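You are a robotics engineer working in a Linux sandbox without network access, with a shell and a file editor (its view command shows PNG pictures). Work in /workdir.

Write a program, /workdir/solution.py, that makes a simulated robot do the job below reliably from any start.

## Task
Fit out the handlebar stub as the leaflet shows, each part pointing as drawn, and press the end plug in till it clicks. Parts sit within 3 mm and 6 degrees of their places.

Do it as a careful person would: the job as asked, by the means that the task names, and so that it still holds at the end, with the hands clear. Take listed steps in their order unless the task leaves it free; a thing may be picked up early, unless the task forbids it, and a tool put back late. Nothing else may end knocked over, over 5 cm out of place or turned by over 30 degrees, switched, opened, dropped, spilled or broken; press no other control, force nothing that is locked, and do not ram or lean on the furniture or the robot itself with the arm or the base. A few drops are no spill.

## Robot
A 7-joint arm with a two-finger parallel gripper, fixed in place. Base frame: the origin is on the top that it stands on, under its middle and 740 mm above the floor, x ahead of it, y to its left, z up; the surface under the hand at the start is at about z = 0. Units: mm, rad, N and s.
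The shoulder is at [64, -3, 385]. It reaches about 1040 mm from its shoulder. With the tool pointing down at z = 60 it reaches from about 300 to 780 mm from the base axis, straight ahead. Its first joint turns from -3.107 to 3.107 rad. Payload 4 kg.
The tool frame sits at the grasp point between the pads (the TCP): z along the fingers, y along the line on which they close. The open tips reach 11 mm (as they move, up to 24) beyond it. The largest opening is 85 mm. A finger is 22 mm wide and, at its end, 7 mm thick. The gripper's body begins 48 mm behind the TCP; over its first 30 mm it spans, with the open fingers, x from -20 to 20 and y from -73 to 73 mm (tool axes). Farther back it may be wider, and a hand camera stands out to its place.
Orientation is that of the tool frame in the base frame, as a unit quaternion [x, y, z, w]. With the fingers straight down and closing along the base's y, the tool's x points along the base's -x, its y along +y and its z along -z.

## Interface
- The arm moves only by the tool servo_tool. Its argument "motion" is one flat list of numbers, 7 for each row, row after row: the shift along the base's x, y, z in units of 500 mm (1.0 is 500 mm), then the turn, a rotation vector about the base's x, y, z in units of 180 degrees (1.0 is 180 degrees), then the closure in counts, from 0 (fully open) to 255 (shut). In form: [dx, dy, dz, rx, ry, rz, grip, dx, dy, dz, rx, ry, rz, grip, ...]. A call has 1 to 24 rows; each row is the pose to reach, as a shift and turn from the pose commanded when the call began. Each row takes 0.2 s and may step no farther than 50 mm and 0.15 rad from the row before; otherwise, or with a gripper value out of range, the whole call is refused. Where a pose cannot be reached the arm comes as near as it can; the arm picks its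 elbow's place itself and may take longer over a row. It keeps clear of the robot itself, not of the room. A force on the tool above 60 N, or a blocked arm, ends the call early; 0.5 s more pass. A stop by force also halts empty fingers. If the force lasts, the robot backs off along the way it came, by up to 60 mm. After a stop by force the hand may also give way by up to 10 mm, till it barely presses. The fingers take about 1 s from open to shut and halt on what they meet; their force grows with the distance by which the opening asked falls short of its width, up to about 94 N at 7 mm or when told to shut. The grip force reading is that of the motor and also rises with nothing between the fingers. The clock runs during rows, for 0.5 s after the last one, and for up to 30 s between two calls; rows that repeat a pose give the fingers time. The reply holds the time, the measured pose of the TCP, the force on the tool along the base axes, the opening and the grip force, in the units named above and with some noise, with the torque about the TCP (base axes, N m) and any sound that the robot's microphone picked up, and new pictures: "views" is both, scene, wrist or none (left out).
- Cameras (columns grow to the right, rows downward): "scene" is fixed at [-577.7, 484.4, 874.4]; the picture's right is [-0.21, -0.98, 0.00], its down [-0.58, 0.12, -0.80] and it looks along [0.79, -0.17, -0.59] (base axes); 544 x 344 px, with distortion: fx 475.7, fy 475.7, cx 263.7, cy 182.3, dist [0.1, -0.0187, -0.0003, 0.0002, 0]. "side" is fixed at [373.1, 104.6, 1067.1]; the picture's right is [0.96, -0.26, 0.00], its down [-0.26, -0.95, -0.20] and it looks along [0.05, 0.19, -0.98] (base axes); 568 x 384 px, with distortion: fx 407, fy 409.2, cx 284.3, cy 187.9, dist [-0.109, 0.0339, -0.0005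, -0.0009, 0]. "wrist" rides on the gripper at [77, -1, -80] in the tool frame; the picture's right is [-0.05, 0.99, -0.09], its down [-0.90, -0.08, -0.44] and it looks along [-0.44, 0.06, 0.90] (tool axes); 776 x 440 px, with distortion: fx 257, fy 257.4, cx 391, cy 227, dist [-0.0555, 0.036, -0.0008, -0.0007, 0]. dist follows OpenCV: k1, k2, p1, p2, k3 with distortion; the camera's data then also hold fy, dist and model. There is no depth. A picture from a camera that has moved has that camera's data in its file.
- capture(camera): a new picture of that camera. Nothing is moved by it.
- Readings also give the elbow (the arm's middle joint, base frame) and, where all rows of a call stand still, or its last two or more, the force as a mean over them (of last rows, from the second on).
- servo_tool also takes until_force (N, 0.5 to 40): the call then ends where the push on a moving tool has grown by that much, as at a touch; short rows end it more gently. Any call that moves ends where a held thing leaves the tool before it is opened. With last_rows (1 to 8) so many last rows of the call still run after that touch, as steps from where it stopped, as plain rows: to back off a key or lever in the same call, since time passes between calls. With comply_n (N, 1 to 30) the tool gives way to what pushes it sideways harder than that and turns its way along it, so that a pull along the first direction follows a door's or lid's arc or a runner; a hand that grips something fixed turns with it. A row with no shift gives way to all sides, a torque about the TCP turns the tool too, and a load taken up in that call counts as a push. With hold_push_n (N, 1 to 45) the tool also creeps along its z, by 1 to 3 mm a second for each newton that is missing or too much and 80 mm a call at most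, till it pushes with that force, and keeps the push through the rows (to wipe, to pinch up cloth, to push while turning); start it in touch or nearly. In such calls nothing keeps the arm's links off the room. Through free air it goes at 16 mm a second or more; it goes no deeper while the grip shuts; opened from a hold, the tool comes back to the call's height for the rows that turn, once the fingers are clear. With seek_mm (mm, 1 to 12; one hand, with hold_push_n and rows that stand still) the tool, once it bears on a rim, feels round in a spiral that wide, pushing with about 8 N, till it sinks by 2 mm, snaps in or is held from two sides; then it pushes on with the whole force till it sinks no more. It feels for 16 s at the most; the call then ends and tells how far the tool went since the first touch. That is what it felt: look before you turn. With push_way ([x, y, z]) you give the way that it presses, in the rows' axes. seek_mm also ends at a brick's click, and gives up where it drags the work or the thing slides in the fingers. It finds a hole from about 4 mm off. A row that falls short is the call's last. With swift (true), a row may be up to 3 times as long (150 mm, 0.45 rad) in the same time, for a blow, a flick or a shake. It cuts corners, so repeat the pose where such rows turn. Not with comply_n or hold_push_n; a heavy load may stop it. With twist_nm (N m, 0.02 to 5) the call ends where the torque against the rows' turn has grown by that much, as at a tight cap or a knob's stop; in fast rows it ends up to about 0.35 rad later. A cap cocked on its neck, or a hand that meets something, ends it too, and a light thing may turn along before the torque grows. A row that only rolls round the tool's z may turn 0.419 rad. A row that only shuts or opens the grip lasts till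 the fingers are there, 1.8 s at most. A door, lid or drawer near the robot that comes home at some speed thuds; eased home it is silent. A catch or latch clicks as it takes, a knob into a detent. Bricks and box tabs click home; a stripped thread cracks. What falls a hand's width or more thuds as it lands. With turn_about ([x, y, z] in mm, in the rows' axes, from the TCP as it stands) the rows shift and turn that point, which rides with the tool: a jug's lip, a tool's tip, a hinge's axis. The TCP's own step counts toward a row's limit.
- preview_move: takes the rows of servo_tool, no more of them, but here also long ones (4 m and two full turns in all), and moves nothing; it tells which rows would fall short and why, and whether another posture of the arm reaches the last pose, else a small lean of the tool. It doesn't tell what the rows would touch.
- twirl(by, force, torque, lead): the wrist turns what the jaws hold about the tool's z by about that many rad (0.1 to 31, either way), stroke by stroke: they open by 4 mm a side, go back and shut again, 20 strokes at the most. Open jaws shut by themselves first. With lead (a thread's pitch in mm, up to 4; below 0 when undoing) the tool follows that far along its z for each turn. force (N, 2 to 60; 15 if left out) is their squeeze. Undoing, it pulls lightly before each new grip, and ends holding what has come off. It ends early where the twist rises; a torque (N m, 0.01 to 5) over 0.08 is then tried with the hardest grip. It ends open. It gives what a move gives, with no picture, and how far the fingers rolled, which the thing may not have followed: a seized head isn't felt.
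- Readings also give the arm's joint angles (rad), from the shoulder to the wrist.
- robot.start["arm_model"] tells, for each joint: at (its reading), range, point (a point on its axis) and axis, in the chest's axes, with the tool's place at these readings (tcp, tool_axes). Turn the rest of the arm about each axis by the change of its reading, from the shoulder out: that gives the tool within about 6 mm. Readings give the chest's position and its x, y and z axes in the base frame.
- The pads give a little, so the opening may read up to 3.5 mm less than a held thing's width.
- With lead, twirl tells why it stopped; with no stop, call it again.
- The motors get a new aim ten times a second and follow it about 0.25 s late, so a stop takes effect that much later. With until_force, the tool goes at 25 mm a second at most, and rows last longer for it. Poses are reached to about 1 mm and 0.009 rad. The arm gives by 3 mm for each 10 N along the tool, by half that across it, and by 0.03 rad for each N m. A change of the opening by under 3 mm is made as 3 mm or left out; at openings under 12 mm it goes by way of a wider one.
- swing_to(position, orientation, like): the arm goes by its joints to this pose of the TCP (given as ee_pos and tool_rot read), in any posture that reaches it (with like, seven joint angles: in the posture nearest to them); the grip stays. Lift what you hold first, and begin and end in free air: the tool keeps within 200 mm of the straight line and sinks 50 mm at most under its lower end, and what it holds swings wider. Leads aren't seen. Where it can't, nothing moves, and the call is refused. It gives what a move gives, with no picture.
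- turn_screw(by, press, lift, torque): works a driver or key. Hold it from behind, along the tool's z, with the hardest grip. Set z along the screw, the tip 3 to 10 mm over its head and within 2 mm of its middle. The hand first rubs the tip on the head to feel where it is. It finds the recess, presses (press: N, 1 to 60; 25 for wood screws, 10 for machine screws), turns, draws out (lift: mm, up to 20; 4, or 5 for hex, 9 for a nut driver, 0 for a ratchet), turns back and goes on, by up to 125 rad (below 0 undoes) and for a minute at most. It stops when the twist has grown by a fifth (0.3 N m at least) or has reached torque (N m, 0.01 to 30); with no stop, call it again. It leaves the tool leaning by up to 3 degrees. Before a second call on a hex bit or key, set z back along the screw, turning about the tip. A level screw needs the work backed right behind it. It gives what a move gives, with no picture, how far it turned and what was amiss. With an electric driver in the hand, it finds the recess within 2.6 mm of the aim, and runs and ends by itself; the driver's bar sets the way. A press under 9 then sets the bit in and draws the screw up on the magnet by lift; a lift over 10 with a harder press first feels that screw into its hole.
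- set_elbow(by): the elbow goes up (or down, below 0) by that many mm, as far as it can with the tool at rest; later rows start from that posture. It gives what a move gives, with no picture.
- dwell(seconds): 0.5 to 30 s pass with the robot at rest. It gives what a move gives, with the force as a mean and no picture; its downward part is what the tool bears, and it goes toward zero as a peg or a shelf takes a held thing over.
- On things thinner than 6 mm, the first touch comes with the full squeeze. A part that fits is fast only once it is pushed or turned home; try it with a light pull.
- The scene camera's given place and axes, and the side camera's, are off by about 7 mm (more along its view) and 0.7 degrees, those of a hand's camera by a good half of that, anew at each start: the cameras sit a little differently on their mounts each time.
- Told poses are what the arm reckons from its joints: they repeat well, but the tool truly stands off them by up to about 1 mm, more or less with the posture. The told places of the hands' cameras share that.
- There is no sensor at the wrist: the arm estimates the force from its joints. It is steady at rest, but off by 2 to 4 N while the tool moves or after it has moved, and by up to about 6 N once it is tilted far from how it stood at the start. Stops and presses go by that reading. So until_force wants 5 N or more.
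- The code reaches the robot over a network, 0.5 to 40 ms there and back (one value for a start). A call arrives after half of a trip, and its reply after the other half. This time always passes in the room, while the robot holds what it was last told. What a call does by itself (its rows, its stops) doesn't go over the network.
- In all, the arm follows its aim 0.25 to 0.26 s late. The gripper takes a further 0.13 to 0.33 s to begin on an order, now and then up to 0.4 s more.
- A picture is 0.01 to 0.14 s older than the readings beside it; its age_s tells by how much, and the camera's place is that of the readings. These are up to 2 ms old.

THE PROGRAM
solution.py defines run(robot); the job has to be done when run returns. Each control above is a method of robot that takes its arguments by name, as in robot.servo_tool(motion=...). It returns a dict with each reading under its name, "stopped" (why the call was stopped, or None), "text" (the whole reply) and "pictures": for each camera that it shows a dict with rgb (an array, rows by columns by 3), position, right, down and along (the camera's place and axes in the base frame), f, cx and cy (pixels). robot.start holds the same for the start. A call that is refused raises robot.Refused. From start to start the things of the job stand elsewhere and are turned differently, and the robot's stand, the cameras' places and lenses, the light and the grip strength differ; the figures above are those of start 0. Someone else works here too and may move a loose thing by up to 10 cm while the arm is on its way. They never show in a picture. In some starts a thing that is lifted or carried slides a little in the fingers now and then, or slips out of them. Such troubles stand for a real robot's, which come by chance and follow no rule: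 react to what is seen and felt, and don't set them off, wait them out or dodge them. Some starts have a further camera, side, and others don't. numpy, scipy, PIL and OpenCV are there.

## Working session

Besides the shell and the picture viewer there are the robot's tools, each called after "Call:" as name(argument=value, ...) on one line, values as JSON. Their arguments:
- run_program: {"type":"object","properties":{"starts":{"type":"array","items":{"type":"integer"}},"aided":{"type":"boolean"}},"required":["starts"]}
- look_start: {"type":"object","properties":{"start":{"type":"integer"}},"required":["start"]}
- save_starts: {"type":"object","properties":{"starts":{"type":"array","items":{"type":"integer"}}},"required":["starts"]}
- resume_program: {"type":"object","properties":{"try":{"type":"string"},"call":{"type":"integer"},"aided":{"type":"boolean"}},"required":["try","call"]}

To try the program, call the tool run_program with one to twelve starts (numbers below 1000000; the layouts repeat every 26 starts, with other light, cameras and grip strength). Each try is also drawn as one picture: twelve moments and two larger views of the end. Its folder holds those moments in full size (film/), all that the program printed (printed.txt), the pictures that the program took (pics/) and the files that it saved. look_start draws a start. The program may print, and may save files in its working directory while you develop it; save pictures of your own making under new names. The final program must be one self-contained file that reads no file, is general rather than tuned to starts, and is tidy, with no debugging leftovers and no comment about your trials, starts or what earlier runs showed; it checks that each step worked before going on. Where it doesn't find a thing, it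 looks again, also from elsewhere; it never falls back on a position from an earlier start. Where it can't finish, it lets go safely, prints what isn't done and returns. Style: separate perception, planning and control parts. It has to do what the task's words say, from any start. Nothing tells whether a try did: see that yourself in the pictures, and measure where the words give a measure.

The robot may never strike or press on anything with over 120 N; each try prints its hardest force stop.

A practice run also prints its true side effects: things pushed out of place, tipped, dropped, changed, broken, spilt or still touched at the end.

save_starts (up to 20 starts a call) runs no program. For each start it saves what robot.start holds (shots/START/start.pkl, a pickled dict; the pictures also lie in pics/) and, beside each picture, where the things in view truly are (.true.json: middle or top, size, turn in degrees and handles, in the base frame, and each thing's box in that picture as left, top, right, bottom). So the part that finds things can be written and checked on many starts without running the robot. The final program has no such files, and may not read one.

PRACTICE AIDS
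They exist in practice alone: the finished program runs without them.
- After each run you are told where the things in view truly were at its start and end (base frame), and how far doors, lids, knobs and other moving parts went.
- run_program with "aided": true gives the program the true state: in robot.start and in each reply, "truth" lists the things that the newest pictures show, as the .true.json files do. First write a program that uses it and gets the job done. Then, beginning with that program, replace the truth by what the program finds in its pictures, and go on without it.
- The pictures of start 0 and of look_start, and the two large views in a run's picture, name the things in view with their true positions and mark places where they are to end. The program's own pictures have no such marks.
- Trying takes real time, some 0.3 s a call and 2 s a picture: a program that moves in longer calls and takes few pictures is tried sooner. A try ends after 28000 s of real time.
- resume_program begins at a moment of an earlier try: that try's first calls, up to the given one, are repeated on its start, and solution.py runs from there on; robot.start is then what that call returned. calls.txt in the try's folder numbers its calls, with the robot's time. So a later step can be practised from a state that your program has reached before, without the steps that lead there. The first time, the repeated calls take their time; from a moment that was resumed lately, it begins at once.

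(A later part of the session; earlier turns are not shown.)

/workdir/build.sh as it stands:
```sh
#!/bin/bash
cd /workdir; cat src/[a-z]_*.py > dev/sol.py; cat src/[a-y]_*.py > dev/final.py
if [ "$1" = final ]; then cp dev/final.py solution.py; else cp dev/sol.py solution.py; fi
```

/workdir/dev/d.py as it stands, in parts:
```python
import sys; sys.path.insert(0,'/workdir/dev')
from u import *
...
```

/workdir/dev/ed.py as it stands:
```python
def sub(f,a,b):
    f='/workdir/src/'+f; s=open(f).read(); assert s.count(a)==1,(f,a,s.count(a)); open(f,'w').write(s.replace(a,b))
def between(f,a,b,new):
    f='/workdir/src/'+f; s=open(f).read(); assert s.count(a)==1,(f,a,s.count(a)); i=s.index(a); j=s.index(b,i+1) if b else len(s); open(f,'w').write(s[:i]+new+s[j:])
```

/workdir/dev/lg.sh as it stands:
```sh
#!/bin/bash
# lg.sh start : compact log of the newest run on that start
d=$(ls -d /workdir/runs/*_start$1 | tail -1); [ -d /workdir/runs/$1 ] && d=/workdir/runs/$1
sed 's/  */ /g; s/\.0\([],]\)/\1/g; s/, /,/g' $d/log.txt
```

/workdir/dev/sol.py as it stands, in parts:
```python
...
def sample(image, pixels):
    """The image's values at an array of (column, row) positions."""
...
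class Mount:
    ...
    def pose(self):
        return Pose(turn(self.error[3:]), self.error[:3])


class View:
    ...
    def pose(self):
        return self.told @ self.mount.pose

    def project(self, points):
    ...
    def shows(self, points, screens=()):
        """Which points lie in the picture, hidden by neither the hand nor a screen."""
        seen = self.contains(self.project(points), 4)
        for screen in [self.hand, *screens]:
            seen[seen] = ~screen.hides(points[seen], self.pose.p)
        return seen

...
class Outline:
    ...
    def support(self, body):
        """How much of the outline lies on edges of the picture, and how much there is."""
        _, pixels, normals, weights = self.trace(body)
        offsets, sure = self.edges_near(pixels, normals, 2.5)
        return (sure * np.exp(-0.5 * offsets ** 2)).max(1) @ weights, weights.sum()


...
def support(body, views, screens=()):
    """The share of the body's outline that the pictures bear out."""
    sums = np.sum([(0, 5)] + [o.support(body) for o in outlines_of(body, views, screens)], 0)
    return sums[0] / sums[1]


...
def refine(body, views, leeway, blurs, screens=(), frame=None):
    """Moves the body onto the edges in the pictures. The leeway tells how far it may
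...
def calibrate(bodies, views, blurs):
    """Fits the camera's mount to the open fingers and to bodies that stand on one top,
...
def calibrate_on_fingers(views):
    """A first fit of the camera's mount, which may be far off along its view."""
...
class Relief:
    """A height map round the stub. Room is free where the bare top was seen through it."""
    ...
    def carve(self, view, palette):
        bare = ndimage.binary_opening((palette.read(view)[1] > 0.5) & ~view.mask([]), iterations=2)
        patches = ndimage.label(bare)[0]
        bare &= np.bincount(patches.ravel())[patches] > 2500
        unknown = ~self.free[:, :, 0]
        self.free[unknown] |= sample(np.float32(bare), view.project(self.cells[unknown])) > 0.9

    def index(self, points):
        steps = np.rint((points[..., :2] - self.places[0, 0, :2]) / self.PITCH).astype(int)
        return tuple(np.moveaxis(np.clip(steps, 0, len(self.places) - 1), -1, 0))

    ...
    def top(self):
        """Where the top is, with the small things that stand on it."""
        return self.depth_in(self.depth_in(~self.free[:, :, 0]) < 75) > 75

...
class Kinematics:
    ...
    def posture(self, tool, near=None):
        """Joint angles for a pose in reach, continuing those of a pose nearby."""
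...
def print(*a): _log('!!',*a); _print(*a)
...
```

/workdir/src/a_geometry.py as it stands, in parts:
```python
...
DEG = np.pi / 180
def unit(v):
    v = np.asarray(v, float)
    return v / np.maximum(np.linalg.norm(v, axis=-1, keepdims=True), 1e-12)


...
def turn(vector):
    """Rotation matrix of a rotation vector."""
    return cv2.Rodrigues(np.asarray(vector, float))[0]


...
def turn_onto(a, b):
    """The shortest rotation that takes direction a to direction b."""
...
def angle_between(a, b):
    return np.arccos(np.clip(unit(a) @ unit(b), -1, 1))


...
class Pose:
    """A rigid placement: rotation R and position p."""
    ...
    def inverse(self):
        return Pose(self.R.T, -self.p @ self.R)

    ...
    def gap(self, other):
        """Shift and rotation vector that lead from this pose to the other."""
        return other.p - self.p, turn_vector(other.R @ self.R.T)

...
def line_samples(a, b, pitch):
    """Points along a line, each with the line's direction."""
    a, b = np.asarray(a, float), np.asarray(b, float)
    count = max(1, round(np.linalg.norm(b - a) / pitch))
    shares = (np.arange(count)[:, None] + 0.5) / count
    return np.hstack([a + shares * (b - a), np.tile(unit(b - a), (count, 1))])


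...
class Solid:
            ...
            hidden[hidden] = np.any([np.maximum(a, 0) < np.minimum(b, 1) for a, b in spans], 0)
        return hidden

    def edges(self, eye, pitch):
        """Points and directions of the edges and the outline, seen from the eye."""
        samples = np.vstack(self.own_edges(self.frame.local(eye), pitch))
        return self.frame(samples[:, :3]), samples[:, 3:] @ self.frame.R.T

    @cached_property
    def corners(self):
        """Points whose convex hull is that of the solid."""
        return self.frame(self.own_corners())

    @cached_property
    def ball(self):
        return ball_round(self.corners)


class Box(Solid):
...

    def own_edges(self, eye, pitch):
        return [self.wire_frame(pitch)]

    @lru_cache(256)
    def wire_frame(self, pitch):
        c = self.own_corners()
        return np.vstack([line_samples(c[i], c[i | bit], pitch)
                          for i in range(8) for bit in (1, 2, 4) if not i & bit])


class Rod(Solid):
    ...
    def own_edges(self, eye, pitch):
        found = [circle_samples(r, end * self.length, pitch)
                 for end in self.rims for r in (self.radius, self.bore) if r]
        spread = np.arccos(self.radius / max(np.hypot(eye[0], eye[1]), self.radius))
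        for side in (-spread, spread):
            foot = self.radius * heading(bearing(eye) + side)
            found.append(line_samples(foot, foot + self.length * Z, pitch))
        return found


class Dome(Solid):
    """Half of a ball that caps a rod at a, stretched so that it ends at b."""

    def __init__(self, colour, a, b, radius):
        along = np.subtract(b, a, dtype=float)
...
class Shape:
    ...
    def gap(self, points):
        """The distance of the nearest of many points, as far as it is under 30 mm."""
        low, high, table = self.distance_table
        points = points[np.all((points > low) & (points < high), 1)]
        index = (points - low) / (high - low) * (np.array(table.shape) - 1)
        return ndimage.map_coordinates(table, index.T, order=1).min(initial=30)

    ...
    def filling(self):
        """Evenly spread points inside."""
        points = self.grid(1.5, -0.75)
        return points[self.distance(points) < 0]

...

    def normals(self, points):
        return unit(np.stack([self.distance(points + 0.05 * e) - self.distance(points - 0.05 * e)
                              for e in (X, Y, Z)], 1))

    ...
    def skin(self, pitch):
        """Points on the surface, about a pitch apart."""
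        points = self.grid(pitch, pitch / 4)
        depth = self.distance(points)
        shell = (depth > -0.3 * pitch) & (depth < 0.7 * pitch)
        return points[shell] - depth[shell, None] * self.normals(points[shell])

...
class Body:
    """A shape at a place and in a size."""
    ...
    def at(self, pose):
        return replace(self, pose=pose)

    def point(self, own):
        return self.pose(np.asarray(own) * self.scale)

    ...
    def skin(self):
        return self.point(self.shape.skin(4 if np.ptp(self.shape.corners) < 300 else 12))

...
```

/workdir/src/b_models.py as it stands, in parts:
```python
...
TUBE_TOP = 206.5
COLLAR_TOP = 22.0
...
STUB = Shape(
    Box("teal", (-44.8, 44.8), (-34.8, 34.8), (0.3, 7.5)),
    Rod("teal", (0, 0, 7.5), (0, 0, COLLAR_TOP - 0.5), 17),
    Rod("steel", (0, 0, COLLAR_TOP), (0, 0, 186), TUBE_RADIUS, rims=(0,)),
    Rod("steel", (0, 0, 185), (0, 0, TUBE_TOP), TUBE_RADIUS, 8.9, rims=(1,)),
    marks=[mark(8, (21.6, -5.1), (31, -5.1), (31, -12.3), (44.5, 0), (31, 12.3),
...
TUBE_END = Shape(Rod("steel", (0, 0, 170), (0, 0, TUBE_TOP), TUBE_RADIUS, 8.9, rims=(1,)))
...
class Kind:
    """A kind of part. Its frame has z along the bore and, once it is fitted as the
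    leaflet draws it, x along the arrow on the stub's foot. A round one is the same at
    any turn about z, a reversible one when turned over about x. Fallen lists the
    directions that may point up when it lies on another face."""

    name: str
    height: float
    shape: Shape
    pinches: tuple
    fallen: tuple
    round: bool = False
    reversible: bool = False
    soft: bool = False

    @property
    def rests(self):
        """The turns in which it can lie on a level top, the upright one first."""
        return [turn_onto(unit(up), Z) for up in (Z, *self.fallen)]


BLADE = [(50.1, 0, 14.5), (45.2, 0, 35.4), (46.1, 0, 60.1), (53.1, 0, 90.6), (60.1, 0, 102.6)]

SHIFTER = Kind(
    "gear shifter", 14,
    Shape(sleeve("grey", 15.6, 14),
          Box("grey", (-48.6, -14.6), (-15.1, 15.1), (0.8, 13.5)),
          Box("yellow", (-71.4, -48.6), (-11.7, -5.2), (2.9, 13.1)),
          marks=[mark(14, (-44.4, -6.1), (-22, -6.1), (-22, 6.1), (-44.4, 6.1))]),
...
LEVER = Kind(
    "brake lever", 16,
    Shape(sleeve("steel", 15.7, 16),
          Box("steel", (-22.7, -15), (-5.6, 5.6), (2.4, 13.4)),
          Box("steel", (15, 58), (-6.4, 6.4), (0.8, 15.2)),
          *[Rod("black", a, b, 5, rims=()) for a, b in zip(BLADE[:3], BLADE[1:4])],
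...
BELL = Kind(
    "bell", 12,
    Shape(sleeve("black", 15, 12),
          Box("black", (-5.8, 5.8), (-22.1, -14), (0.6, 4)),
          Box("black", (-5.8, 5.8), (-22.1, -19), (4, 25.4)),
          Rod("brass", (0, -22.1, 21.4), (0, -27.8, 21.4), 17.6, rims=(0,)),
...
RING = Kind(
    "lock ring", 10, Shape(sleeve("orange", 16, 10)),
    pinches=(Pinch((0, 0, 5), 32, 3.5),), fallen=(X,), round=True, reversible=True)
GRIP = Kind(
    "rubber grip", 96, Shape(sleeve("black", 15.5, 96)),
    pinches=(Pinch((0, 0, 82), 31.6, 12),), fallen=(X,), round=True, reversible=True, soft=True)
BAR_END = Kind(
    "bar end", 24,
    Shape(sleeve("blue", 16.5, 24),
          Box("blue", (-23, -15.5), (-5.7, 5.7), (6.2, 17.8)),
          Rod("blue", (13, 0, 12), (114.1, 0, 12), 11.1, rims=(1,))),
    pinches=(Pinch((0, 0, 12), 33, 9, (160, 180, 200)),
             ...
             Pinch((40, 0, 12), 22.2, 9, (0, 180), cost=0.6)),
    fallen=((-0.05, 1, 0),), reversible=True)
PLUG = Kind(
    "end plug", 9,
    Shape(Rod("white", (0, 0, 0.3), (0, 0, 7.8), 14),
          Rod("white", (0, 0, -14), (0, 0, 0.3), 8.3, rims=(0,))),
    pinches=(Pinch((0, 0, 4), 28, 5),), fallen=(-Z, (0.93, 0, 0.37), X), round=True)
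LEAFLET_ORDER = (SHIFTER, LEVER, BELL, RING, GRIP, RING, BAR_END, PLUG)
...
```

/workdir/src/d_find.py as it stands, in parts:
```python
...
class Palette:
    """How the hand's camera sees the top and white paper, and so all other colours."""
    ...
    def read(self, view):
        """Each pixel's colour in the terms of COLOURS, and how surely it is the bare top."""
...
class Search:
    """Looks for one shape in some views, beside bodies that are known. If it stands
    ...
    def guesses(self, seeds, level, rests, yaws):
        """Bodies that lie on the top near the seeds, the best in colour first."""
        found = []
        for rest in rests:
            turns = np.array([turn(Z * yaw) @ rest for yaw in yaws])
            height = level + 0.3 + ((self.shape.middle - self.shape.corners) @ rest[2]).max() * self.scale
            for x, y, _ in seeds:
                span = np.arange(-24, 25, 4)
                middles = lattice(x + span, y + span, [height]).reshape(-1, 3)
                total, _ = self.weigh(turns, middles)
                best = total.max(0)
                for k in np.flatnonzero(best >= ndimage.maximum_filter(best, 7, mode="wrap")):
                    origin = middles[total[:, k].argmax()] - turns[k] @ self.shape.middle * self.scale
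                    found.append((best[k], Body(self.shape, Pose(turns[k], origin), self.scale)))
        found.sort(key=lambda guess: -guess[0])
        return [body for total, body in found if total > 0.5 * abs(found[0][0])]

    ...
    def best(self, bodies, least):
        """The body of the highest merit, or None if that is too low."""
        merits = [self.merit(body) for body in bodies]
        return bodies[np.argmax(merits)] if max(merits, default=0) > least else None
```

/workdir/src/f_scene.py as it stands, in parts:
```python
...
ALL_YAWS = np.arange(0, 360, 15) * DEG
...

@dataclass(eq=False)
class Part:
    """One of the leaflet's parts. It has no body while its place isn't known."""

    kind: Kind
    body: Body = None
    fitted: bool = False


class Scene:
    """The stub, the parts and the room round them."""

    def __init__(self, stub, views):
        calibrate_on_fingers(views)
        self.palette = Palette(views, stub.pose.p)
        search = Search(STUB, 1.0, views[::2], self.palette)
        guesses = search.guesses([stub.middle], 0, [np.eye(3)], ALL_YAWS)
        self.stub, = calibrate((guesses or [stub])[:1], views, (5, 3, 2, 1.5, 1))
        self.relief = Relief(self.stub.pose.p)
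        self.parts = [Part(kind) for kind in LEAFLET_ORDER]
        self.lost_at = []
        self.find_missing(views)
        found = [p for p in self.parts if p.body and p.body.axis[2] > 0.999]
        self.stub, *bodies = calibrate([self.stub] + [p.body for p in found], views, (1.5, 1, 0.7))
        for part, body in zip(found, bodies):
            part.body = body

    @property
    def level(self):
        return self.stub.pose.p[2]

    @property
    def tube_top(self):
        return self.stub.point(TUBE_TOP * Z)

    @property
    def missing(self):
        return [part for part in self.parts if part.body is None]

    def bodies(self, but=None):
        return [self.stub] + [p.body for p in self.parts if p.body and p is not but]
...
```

View /workdir/start0/pics/000_wrist.png

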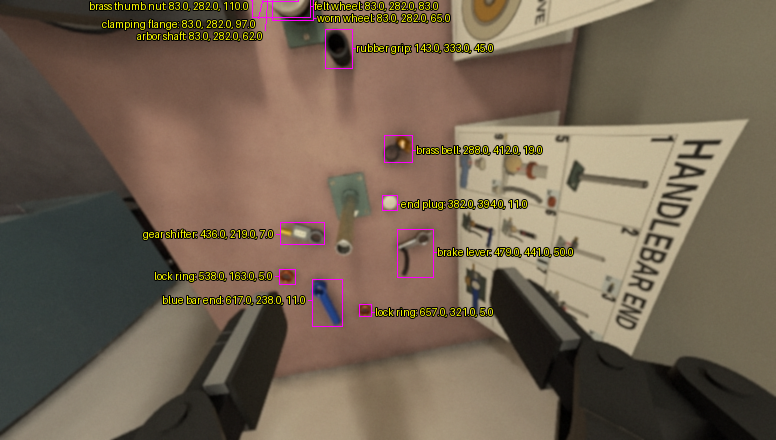

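View /workdir/runs/014_start4/film.png

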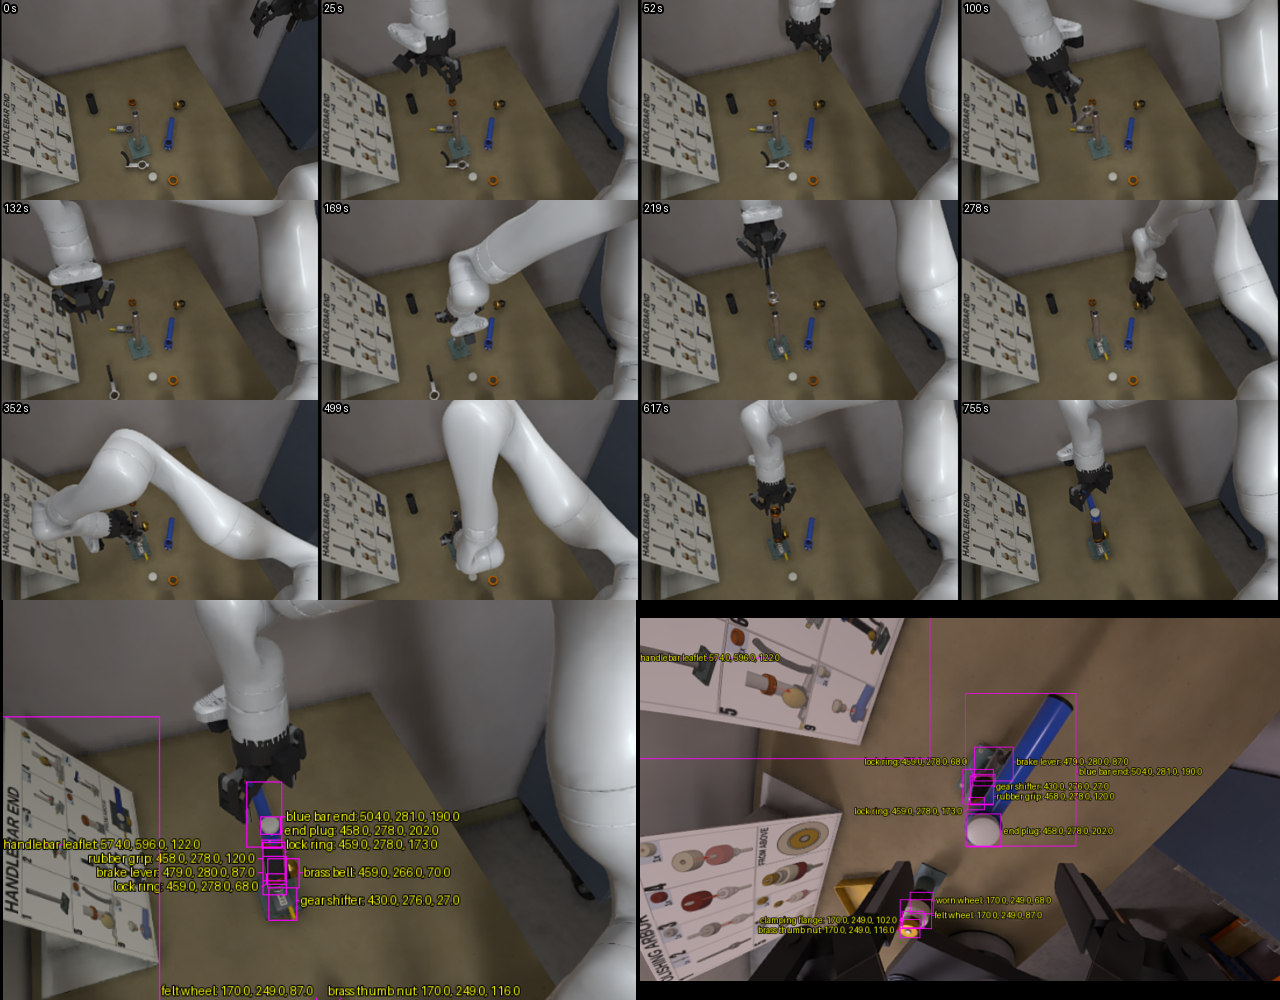

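```bash
cd /workdir && dev/lg.sh 014_start4 | grep -E "PLAN|!!|scene" | cut -c1-220; dev/lg.sh 014_start4 | sed -n 22,75p | cut -c1-170
```

```text
scene [458.7,278.5,-1] yaw 4.0 up [0,0,1] 0.996 top 202.2 mount [1.2,3.2,2] 14s
PLAN gear shifter ('brake lever','SHIFT','[((53,0,90),-10,180) open 28 n2 c0.07 at [380,284,-1]]','[((53,0,90),-10,180) open 28 n2 c0.00 at [300,392,-0]]') 1.1s
PLAN gear shifter ('gear shifter','stub','[((-34,0,7),25,180) open 49 n3 c0.83 at [542,298,-1]]','[((-34,0,7),25,180) open 40 n2 c0.20 at [459,279,21]]') 0.5s
PLAN brake lever ('brake lever','stub','[((53,0,90),-10,180) open 28 n2 c0.00 at [300,392,-1]]','[((53,0,90),-10,180) open 19 n2 c0.28 at [459,279,35]]') 0.0s
PLAN bell ('bell','SHIFT','[((0,0,6),0,75) open 48 n2 c0.00 at [610,65,-1]]','[((0,0,6),0,75) open 48 n2 c0.00 at [669,87,-0]]') 1.6s
PLAN bell ('bell','stub','[((0,0,6),45,105) open 48 n2 c0.00 at [669,88,-1]]','[((0,0,6),45,105) open 39 n2 c0.20 at [459,279,51]]') 0.4s
PLAN lock ring ('lock ring','stub','[((0,0,5),45,0) open 50 n2 c0.00 at [670,259,-1]]','[((0,0,5),45,0) open 41 n2 c0.20 at [459,279,63]]') 6.4s
!! lock ring: it has shifted too far in the fingers
PLAN lock ring ('lock ring','stub','[((0,0,5),45,0) open 50 n2 c0.00 at [670,75,0]]','[((0,0,5),45,0) open 41 n2 c0.20 at [459,279,63]]') 7.1s
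PLAN rubber grip ('rubber grip','stub','[((0,0,82),5,0) open 49 n3 c0.00 at [668,415,-1]]','[((0,0,82),5,0) open 40 n2 c0.20 at [459,279,73]]') 0.1s
PLAN lock ring ('lock ring','stub','[((0,0,5),0,0) open 50 n2 c0.00 at [301,196,-1]]','[((0,0,5),0,0) open 41 n2 c0.20 at [459,279,168]]') 0.1s
PLAN bar end ('bar end','stub','[((0,0,12),-5,160) open 51 n2 c0.04 at [437,173,-1]]','[((0,0,12),-5,160) open 42 n2 c0.20 at [459,279,178]]') 0.5s
PLAN end plug ('end plug','stub','[((0,0,4),0,0) open 46 n2 c0.00 at [327,260,13]]','[((0,0,4),0,0) open 37 n2 c0.20 at [459,279,202]]') 0.1s
 #22 47s swing -> [617.8,289.4,343.3] F [-2,-1,2] w 85.2 0.1 
 #23 48s servo 1r [0,0,0] -> [617.6,289.5,343.7] F [-2,-1,2] w 85.2 0.1 PIC 
 #24 52s swing -> [549.6,144.7,343.4] F [0,-0,1] w 85.2 0.1 
 #25 52s servo 1r [0,0,0] -> [549.8,144.8,343.4] F [0,-0,1] w 85.2 0.1 PIC 
 #26 55s swing -> [459.5,261.7,299.1] F [0,-2,1] w 85.2 0.0 
 #27 56s servo 1r [0,0,0] -> [459.8,261.5,299.2] F [0,-2,1] w 85.2 0.1 PIC 
 #28 58s swing -> [390.3,131.2,343.3] F [0,-1,-0] w 85.2 0.1 
 #29 58s servo 1r [0,0,0] -> [390.3,131.5,343.2] F [0,-1,-0] w 85.2 0.1 PIC 
 locate bar end [436.5,173.4,-0.2] yaw -23.6 up [0,-0,1] 0.68 2.5s
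 locate lock ring [670.1,259.1,-0.2] yaw 0.1 up [0,0,1] 0.66 0.4s
 locate lock ring [301,196.4,-0.2] yaw -0.8 up [-0,-0,1] 0.52 0.2s
 locate rubber grip [667.8,415.4,-0.2] yaw 8.3 up [0,0,1] 0.77 0.4s
 locate gear shifter [541.5,297.7,-0.2] yaw -108.7 up [-0,0,1] 0.61 1.9s
 locate bell [609.6,65.5,-0.2] yaw -151.2 up [-0,-0,1] 0.49 1.7s
 locate end plug [326.6,259.7,14.2] yaw 0.0 up [-0,0,1] 0.76 0.2s
 locate brake lever [380.1,284,-0.2] yaw 75.6 up [-0,0,1] 0.64 2.3s
scene [458.7,278.5,-1] yaw 4.0 up [0,0,1] 0.996 top 202.2 mount [1.2,3.2,2] 14s
PLAN gear shifter ('brake lever','SHIFT','[((53,0,90),-10,180) open 28 n2 c0.07 at [380,284,-1]]','[((53,0,90),-10,180) open 28 n2 c0.00 at [300,392,-0]]') 1.1s
 #30 75s swing -> [393.5,338,374.9] F [-1,-2,-0] w 85.2 0.1 
 #31 78s servo 3r [0,0,0] -> [393.5,337.9,374.8] F [-1,-2,-0] w 27.6 0.1 
 #32 79s servo 3r [0,0,-72.9] -> [393.5,337.5,301.7] F [0,-0,1] w 27.6 0.0 
 #33 79s servo 1r [0,0,0] -> [393.5,337.4,302.2] F [0,-0,1] w 27.6 0.0 PIC 
 sharpen brake lever True d [0.4,0.2,-0] rot [0,0,0.5] col 0.56 sup 0.73 0.1s | err [-2.3,-0.3,0.4] yaw 1.1 tilt 0.0/0
 #34 81s servo 5r [-0,0.3,-100] -> [394,337.7,201.9] F [0,-1,2] w 27.6 0.1 
 #35 82s servo 1r [0,0,0] -> [393.9,337.6,202.2] F [0,-1,3] w 27.6 0.1 PIC 
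 sharpen brake lever True d [-0.4,0.5,0] rot [-0,0,-0.4] col 0.58 sup 0.77 0.1s | err [-2.6,0.2,0.4] yaw 0.8 tilt 0.0/0
 #36 86s servo 16r [-0.1,0.4,-60] 10 -> [393.4,338.1,142.2] F [1,-2,2] w 27.6 0.0 
 #37 86s servo 1r [0,0,0] -> [393.3,338.1,142.1] F [1,-2,2] w 27.6 0.1 PIC 
 sharpen brake lever True d [-0.1,-0.2,0] rot [-0,0,-0] col 0.62 sup 0.71 0.1s | err [-2.6,-0.1,0.4] yaw 0.8 tilt 0.0/0
 #38 89s servo 11r [-0.1,-0.2,-40] 10 -> [393.5,338.2,101.6] F [-1,-0,2] w 27.6 0.1 
 #39 90s servo 1r [0,0,0] -> [393.5,338.3,101.9] F [-1,-1,2] w 27.6 0.0 PIC 
 sharpen brake lever True d [-0.2,0.3,0.1] rot [-0,0,-0] col 0.67 sup 0.69 0.1s | err [-2.8,0.2,0.5] yaw 0.7 tilt 0.0/0
 #40 92s servo 3r [0,0,0] -> [393.6,338.4,102] F [-1,-0,2] w 10.3 38.5 
 #41 97s servo 20r [0,0.5,273] -> [392.9,338.1,375.5] F [-1,-1,0] w 10.3 38.2 
 #42 100s swing -> [385.4,349.1,390] F [-1,-1,-0] w 10.3 38.0 
 #43 104s swing -> [377.6,360.1,399.6] F [2,-1,0] w 10.3 38.3 
 #44 107s swing -> [369.9,370.8,398.7] F [0,-1,1] w 10.3 38.0 
 #45 111s swing -> [362.6,382.1,389.9] F [1,-2,-0] w 10.3 38.7 
 #46 114s swing -> [355.3,392.5,375.2] F [-0,-2,-0] w 10.3 38.3 
 #47 115s servo 1r [0,0,0] -> [354.8,392.7,374.9] F [0,-2,-0] w 10.3 37.7 PIC 
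 sharpen brake lever True d [0.2,0,-0.1] rot [-0,0.1,-0.1] col 0.85 sup 0.58 0.1s | err [0.3,-0.1,0.3] yaw -0.0 tilt 0.2/0
 #48 118s servo 8r [0.3,-0.1,-172.2] -> [355.2,392.5,202.7] F [-1,1,1] w 10.3 38.4 
 #49 123s servo 24r [0,0,-93.1] 10 -> [355.3,392.4,109.6] F [1,-1,2] w 10.3 38.3 
 #50 124s servo 1r [0,0,-3.9] 10 -> [355.3,392.7,105.4] F [-0,-1,1] w 10.3 38.2 
 #51 126s servo 12r [0,0,-5] 6 -> [355.6,392.4,101.8] F [-1,-0,5] w 10.3 38.6 
 #52 128s servo 3r [0,0,0] -> [355.7,392.6,100.8] F [0,-2,2] w 27.1 0.1 
 #53 132s servo 20r [0.4,0.2,274] -> [355.4,392.6,374.8] F [-1,-2,1] w 27.1 0.0 
PLAN gear shifter ('gear shifter','stub','[((-34,0,7),25,180) open 49 n3 c0.83 at [542,298,-1]]','[((-34,0,7),25,180) open 40 n2 c0.20 at [459,279,21]]') 0.5s
 #54 136s swing -> [465.6,372,355.9] F [-1,-2,1] w 27.1 0.1 
 #55 139s swing -> [545.2,327,298.6] F [-1,-1,2] w 27.1 0.0 
 #56 141s servo 3r [0,0,0] -> [545.1,327,298.5] F [-1,-1,2] w 48.4 0.1 
 #57 142s servo 3r [3,2.6,-72.9] -> [547.8,329.4,226.9] F [1,-2,1] w 48.4 0.0 
 #58 143s servo 1r [0,0,0] -> [547.7,329.3,225.7] F [2,-2,1] w 48.4 0.1 PIC 
 sharpen gear shifter True d [-0.2,0.3,0] rot [-0,0,-0.2] col 0.50 sup 0.61 0.1s | err [-2.4,2.1,0.8] yaw 0.1 tilt 0.0/0ls: cannot access '/workdir/runs/*_start014_start4': No such file or directory
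ls: cannot access '/workdir/runs/*_start014_start4': No such file or directory
```

```bash
cd /workdir && sed -i 's/| tail -1); \[/2>\/dev\/null | tail -1); [/' dev/lg.sh && dev/lg.sh 014_start4 | tail -32 | cut -c1-170; for r in 011_start0 011_start5; do dev/lg.sh $r | grep -B4 -A1 "left the tool" | cut -c1-170; done; grep -ho "[a-z ]*\(thud\|snap\|click\)[a-z ]*" runs/*/log.txt | sort | uniq -c
```

```text
 #309 711s servo 19r [0.5,0.3,272.8] -> [326.7,261,309.3] F [-1,-1,0] w 28.1 64.5 
 #310 713s swing -> [459.3,278.2,308.4] F [-1,-0,2] w 28.1 64.9 
 #311 714s servo 3r [0,0,-35] -> [458.9,278.6,273.1] F [-0,-2,3] w 28.1 64.4 
 #312 715s servo 1r [0,0,0] -> [458.8,278.6,273.6] F [-0,-2,3] w 28.1 64.8 PIC 
 sharpen end plug True d [-0.1,-0.1,-0] rot [0,0,0] col 0.31 sup 0.44 0.1s | err [0.2,0.5,0.6] yaw 0.0 tilt 0.3/0
 tube [-0.17,-0,0.13]
 #313 718s servo 14r [0.4,0.3,-29.4] -> [459.5,278.9,243.9] F [0,-1,1] w 28.1 64.5 
 #314 719s servo 1r [0,0,0] -> [459.5,278.9,243.9] F [0,-1,1] w 28.1 65.1 PIC 
 sharpen end plug True d [0,-0.1,0] rot [-0,0,0] col 0.55 sup 0.41 0.1s | err [-0.1,0.7,0.9] yaw 0.0 tilt 0.1/0
 tube [-0.02,-0.17,0.06]
 #315 720s servo 1r [0.2,-0.2,-1.1] -> [459.8,278.7,242.8] F [-1,-2,1] w 28.1 64.2 
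 rim 239.1 end [459.2,278.6,225.1]
 #316 723s servo 14r [0,0,-11] 9 -> [459,278.9,235.5] F [-2,-3,8] w 28.1 65.3 
 #317 725s servo 5r [0.2,-0.3,-3.4] 9 -> [459.3,279.1,233.9] F [-4,-1,12] w 28.1 64.6 
 #318 726s servo 5r [0,0,-4.9] 15 -> [459.1,278.8,232.6] F [-3,-3,18] w 28.1 65.0 
 #319 728s servo 7r [0.1,-0.2,-5.5] 15 -> [459.3,279.1,228.3] F [-6,-4,21] w 28.1 64.5 snap 
 #320 730s servo 3r [0,0,0] -> [459.3,279.1,228.3] F [-0,-3,3] w 37.2 0.1 
 #321 732s servo 6r [0.1,0.5,81.9] -> [459.5,278.5,300.2] F [-1,0,1] w 37.2 0.1 
 #322 733s servo 2r [-0.2,0.6,8.9] -> [459.3,279.2,308.7] F [-1,-2,1] w 37.2 0.0 
 #323 733s servo 1r [0,0,0] -> [459.3,279.4,309.4] F [-1,-1,0] w 37.2 0.1 PIC 
 sharpen end plug True d [-0.4,-0.2,1.8] rot [0,-0,-0] col 0.21 sup 0.77 0.1s | err [-0.8,0.4,-1.1] yaw 0.0 tilt 0.0/0
 #324 735s servo 4r [-0.6,-0.6,-45.3] -> [458.7,278.1,263.9] F [-0,-2,1] w 37.2 0.0 
 #325 737s servo 3r [0,0,0] -> [458.7,278.1,263.9] F [-0,-2,1] w 0.0 52.6 
 #326 737s servo 1r [0,0,0] -> [458.7,278.2,263.9] F [0,-2,1] w 0.0 52.7 PIC 
 #327 743s servo 24r [0,0,-23.3] 10 -> [459,278.7,240.4] F [-0,-1,3] w 0.0 52.5 
 #328 745s servo 10r [0,0,-9.7] 10 -> [458.7,278.5,237.8] F [-1,-1,1] w 0.0 58.8 touch 
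 #329 747s servo 8r [-0,0,-7] 10 -> [458.7,278.5,237.8] F [-1,-1,1] w 0.0 58.9 touch 
 #330 750s servo 10r [0,0,0] 45 -> [458.5,278.7,237.4] F [-12,-10,45] w 0.0 59.1 
 #331 751s servo 4r [0.2,-0.2,36.4] -> [458.7,277.9,250.1] F [-1,-1,-0] w 0.0 52.0 
 #332 752s servo 3r [-0,0.6,23.7] -> [459.2,278.8,273.6] F [-1,0,-0] w 0.0 52.2 
 #333 755s servo 3r [0,0,0] -> [458.9,278.9,273.5] F [0,-1,1] w 85.2 0.1 
 #334 755s servo 1r [0,0,0] -> [458.9,278.9,273.4] F [0,-1,1] w 85.2 0.0 PIC 
 #62 138s servo 11r [0.2,-0,-40] 10 -> [490.9,410.3,98.9] F [-1,-0,-0] w 28.0 0.0 
 #63 138s servo 1r [0,0,0] -> [490.6,410.1,98.7] F [-1,-1,-0] w 28.0 0.3 PIC 
 sharpen brake lever True d [0.1,0.1,0] rot [-0,0,0.1] col 0.80 sup 0.67 0.2s
 #64 140s servo 3r [0,0,0] -> [490.7,410.1,98.7] F [-1,-1,-0] w 10.0 93.9 
 #65 144s servo 19r [-0.2,-0.1,263.1] -> [490.6,409.7,342.9] F [-2,-2,-1] w 0.0 40.0 thud stopped in row 18: the held thing left the tool; the commanded pose is now the m
!! brake lever: it slipped out of the fingers
 #144 336s servo 11r [-0.2,-0.1,-40] 10 -> [175.7,218.3,93.8] F [-3,-2,0] w 49.6 0.0 
 #145 337s servo 1r [0,0,0] -> [175.7,218.4,94] F [-3,-2,0] w 49.6 0.1 PIC 
 sharpen rubber grip True d [-0.1,0,-0] rot [-0,-0,0] col 0.92 sup 0.70 0.1s
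 #146 339s servo 3r [0,0,0] -> [175.7,218.5,94.6] F [-2,-2,2] w 24.8 3.9 
 #147 341s servo 19r [0.4,-0.1,277.8] -> [175.1,218.1,229.1] F [-2,-2,-1] w 23.6 0.1 stopped in row 10: the held thing left the tool; the commanded pose is now the measur
!! rubber grip: it slipped out of the fingers
      1   snap   
      1   thud stopped in row 
```

```bash
cd /workdir && cp -r src dev/src_old1 && cat > /tmp/e1.py <<'EOF'
import sys; sys.path.insert(0,'/workdir/dev')
from ed import *
# geometry: waists and settling
sub('a_geometry.py','''    def own_edges(self, eye, pitch):
        return [self.wire_frame(pitch)]
''','''    def own_edges(self, eye, pitch):
        return [self.wire_frame(pitch)]

    def waists(self, up):
        return [(centre, across, 2 * half) for across, half in zip(self.frame.R.T, self.half)
                for centre in self.face_spots(self.frame.p, up)]
''')
sub('a_geometry.py','''            found.append(line_samples(foot, foot + self.length * Z, pitch))
        return found
''','''            found.append(line_samples(foot, foot + self.length * Z, pitch))
        return found

    def waists(self, up):
        middle, axis = self.frame(self.length / 2 * Z), self.frame.R[:, 2]
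        sides = [(middle, unit(np.cross(axis, up)), 2 * self.radius)] * bool(abs(axis @ up) < 0.98)
        return sides + [(centre, axis, self.length) for centre in self.face_spots(middle, up)]
''')
sub('a_geometry.py','''    @cached_property
    def corners(self):
        """Points whose convex hull is that of the solid."""
''','''    def waists(self, up):
        """The centres, directions and widths at which it can be pinched from above."""
        return []

    def face_spots(self, middle, up):
        """The middle of a flat face and, on a tall one, a spot near its upper edge."""
        rise = ((self.corners - middle) @ up).max() - 3
        return [middle] + [middle + rise * up] * bool(rise > 8)

    @cached_property
    def corners(self):
        """Points whose convex hull is that of the solid."""
''')
sub('a_geometry.py','''    def normals(self, points):
''','''    def standing_height(self, up):
        """How high the middle is when the shape touches a top with this direction up."""
        return ((self.middle - self.corners) @ up).max()

    @lru_cache(4096)
    def settled(self, *up):
        """The direction that points up once the shape has toppled from this one."""
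        arms = self.skin(2).mean(0) - self.corners
        for step in np.geomspace(0.04, 0.002, 400):
            up = unit(up - step * unit(arms[np.argmax(arms @ up)]))
        return up

    def normals(self, points):
''')
sub('d_find.py','''((self.shape.middle - self.shape.corners) @ rest[2]).max() * self.scale''','''self.shape.standing_height(rest[2]) * self.scale''')
sub('b_models.py','''        return [turn_onto(unit(up), Z) for up in (Z, *self.fallen)]
''','''        return [turn_onto(unit(up), Z) for up in (Z, *self.fallen)]

    def tilt(self, up):
        """How far from upright it is with this direction up."""
        return np.arccos(np.clip(abs(up[2]) if self.reversible else up[2], -1, 1))

    def reversal(self, scale):
        return Pose(turn(X * np.pi), self.height * scale * Z)
''')

between('f_scene.py','@dataclass(eq=False)\nclass Part',None,'''@dataclass(eq=False)
class Part:
    """One of the leaflet's parts. It has no body while its place isn't known."""

    kind: Kind
    body: Body = None

    @property
    def upright(self):
        return self.kind.tilt(self.body.pose.R[2]) < 6 * DEG


@dataclass(frozen=True)
class Play:
    """How far a part may be off along and round three axes, as a rule and after a jolt,
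    and the blurs with which it is fitted as a rule."""

    usual: tuple
    jolt: tuple
    blurs: tuple = (3, 2, 1.2, 0.8)


STANDING = Play((1.5, 1.5, 0.3, 0, 0, 2 * DEG), (10, 10, 0, 0, 0, 0.2))
LYING = Play((1.5, 1.5, 0.4, DEG, DEG, 2 * DEG), (10, 10, 0, 0, 0, 0.2))
IN_HAND = Play((0.1,) * 3 + (0.1 * DEG,) * 3, (7, 0, 7, 0.15, 0.15, 0.15), (1.2, 0.8))
ON_STUB = Play((0.3, 0.3, 0.15, 0, 0, 2 * DEG), (0, 0, 12, 0, 0, 0.25))


class Scene:
    """The stub, the parts and the room round them. The stack holds the fitted parts."""

    def __init__(self, stub, views):
        calibrate_on_fingers(views)
        self.palette = Palette(views, stub.pose.p)
        search = Search(STUB, 1.0, views[::2], self.palette)
        guesses = search.guesses([stub.middle], 0, [np.eye(3)], ALL_YAWS)
        self.stub, = calibrate((guesses or [stub])[:1], views, (5, 3, 2, 1.5, 1))
        self.relief = Relief(self.stub.pose.p)
        self.parts, self.stack = [Part(kind) for kind in LEAFLET_ORDER], []
        self.lost_at = []
        self.find_missing(views)
        found = [p for p in self.loose if p.body.axis[2] > 0.999]
        self.stub, *bodies = calibrate([self.stub] + [p.body for p in found], views, (1.5, 1, 0.7))
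        for part, body in zip(found, bodies):
            part.body = body

    @property
    def level(self):
        return self.stub.pose.p[2]

    @property
    def tube_top(self):
        return self.stub.point(TUBE_TOP * Z)

    @property
    def missing(self):
        return [part for part in self.parts if part.body is None]

    @property
    def loose(self):
        return [part for part in self.parts if part.body and part not in self.stack]

    @property
    def due(self):
        """The parts that may go on next."""
        return [part for part in self.parts
                if part not in self.stack and part.kind is LEAFLET_ORDER[len(self.stack)]]

    def bodies(self, but=None):
        return [self.stub] + [p.body for p in self.parts if p.body and p is not but]

    def seat(self, part):
        """The part's body as the leaflet draws it."""
        step = (self.stack.index(part) if part in self.stack
                else LEAFLET_ORDER.index(part.kind, len(self.stack)))
        below = sum(kind.height for kind in LEAFLET_ORDER[:step])
        height = TUBE_TOP if part.kind is PLUG else COLLAR_TOP + below
        return Body(part.kind.shape, Pose(self.stub.pose.R, self.stub.point(height * Z)),
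                    self.stub.scale)

    def off_seat(self, part):
        """How far a fitted part stands too high, and by what angle it points wrong."""
        shift, spin = self.seat(part).pose.gap(part.body.pose)
        return shift[2], 0 if part.kind.round else abs(spin[2])

    def sits_well(self, part):
        rise, angle = self.off_seat(part)
        return part.kind is PLUG or rise < 4 and angle < part.kind.slack * DEG

    def search_for(self, part, views, alone=True):
        return Search(part.kind.shape, self.stub.scale, views, self.palette, self.bodies(part), alone)

    def locate(self, part, views):
        """The part's body on the top, or None."""
        kind, search = part.kind, self.search_for(part, views)
        seeds = search.seeds(self.relief.places + 8 * Z, self.relief.top, 6)

        def candidates(rests, yaws, leeway):
            return [refine(guess, views, leeway, (4, 2.5, 1.5, 1), search.known)
                    for guess in search.guesses(seeds, self.level, rests, yaws)[:3 + len(rests)]]

        upright = candidates(kind.rests[:1], [0] if kind.round else ALL_YAWS, (5, 5, 0, 0, 0, 0.2))
        return search.best(upright, 0.42) or search.best(
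            upright + candidates(kind.rests[1:], ALL_YAWS, (5, 5, 0.3, 0.05, 0.05, 0.2)), 0.33)

    def locate_on_stub(self, part, views):
        """The body of the part that went on last, at any height and turn, or None."""
        search, seat = self.search_for(part, views, alone=False), self.seat(part)
        guesses = [seat.at(seat.pose @ Pose(turn(Z * yaw), rise * Z))
                   for rise in np.arange(0, self.tube_top[2] - seat.pose.p[2] + 1, 8)
                   for yaw in ([0] if part.kind.round else ALL_YAWS)]
        return search.best([refine(guess, views, (0.3, 0.3, 1, 0, 0, 0.2), (4, 2.5, 1.5, 1),
                                   search.known, guess.pose)
                            for guess in sorted(guesses, key=search.colour_share)[-4:]], 0.33)

    def find_missing(self, views):
        for view in views:
            self.relief.carve(view, self.palette)
        plainest_last = BAR_END, RING, GRIP, SHIFTER, BELL, PLUG, LEVER
        for part in sorted(self.missing, key=lambda p: plainest_last.index(p.kind)):
            part.body = self.locate(part, views)

    def forget(self, part):
        self.lost_at.append(np.append(part.body.middle[:2], self.level))
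        part.body = None

    def watch(self, view):
        """Forgets the loose parts in whose place the view shows the bare top."""
        for part in self.loose:
            inside, others = part.body.point(part.kind.shape.filling[::7]), self.bodies(part)
            seen = view.shows(inside, others)
            bare = sample(self.palette.read(view)[1], view.project(inside[seen]))
            if seen.mean() > 0.5 and bare.mean() > 0.6 and support(part.body, [view], others) < 0.3:
                self.forget(part)

    def follow(self, part, views, play, frame, earlier=()):
        """Fits a part anew, also to the earlier views unless it has had a jolt since.
        Tells whether the views bear it out, as far as they show it."""
        others = self.bodies(part)
        if np.mean([view.shows(part.body.skin, others) for view in views]) < 0.25:
            return True
        body = refine(part.body, [*earlier, *views], play.usual, play.blurs, others, frame)
        nudges = [0 * np.array(play.jolt)] + [sign * n for n in np.diag(play.jolt) if n.any() for sign in (-1, 1)]
        starts = [frame @ Pose(turn(n[3:]), n[:3]) @ frame.inverse() @ part.body.pose for n in nudges]
        bodies = [body] + [refine(body.at(start), views, np.divide(play.jolt, 4.5),
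                                  (8, 5, 3, 2, 1.2, 0.8), others, frame) for start in starts]
        supports = [support(b, views, others) - 0.15 * (b is not body) for b in bodies]
        found = max(supports) > 0.27
        if found:
            part.body = bodies[np.argmax(supports)]
        return found

    def check_stack(self, views):
        """Fits the parts on the stub anew. Forgets the last one if it isn't there."""
        last = self.stack[-1]
        for part in self.stack[:-1]:
            if not part.kind.round:
                self.follow(part, views, ON_STUB, part.body.pose)
        self.follow(last, views, ON_STUB, last.body.pose)
        body = (self.search_for(last, views, alone=False).best([last.body], 0.33)
                or self.locate_on_stub(last, views))
        if body:
            last.body = body
        else:
            self.forget(self.stack.pop())

    def tube_offset(self, view):
        """How far the tube's end seems to stand off its place from the arm's posture."""
        end = replace(self.stub, shape=TUBE_END)
        seen = refine(end, [view], (0.3, 0.3, 0.12, 0, 0, 0), (2.5, 1.5, 1), self.bodies()[1:])
        return seen.pose.p - end.pose.p
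''')
sub('b_models.py','''    soft: bool = False

''','''    soft: bool = False
    slack: float = 3.5

''')
sub('b_models.py','''    directions that may point up when it lies on another face."""''','''    directions that may point up when it lies on another face. Slack is the angle
    (degrees) by which it may seem to point wrong before it is set straight."""''')
sub('b_models.py','''fallen=((-0.05, 1, 0),), reversible=True)''','''fallen=((-0.05, 1, 0),), reversible=True, slack=2.5)''')
EOF
python /tmp/e1.py && ./build.sh && cd dev && python - <<'EOF'
from d import *
rng=np.random.default_rng(0)
for k in dict.fromkeys(LEAFLET_ORDER):
    t=time.time(); R=[]
    for u in unit(rng.normal(size=(150,3))):
        r=k.shape.settled(*u)
        if k.round: r=np.array([np.hypot(r[0],r[1]),0,r[2]])
        for q in R:
            if angle_between(q[0],r)<0.12: q[1]+=1; break
        else: R.append([r,1])
    print(k.name,k.shape.skin(2).mean(0).round(1),k.shape.middle.round(1),[(q[0].round(2).tolist(),q[1]) for q in sorted(R,key=lambda q:-q[1])],round(time.time()-t,1))
EOF
```

```text
Traceback (most recent call last):
  File "<stdin>", line 1, in <module>
  File "/workdir/dev/d.py", line 3, in <module>
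    from sol import *
  File "/workdir/dev/sol.py", line 2040, in <module>
    _wrap(Scene,'sharpen',lambda s,p,*a,**k:p.body,_sh)
    ~~~~~^^^^^^^^^^^^^^^^^^^^^^^^^^^^^^^^^^^^^^^^^^^^^^
  File "/workdir/dev/sol.py", line 2021, in _wrap
    g=getattr(cls,name)
AttributeError: type object 'Scene' has no attribute 'sharpen'
```

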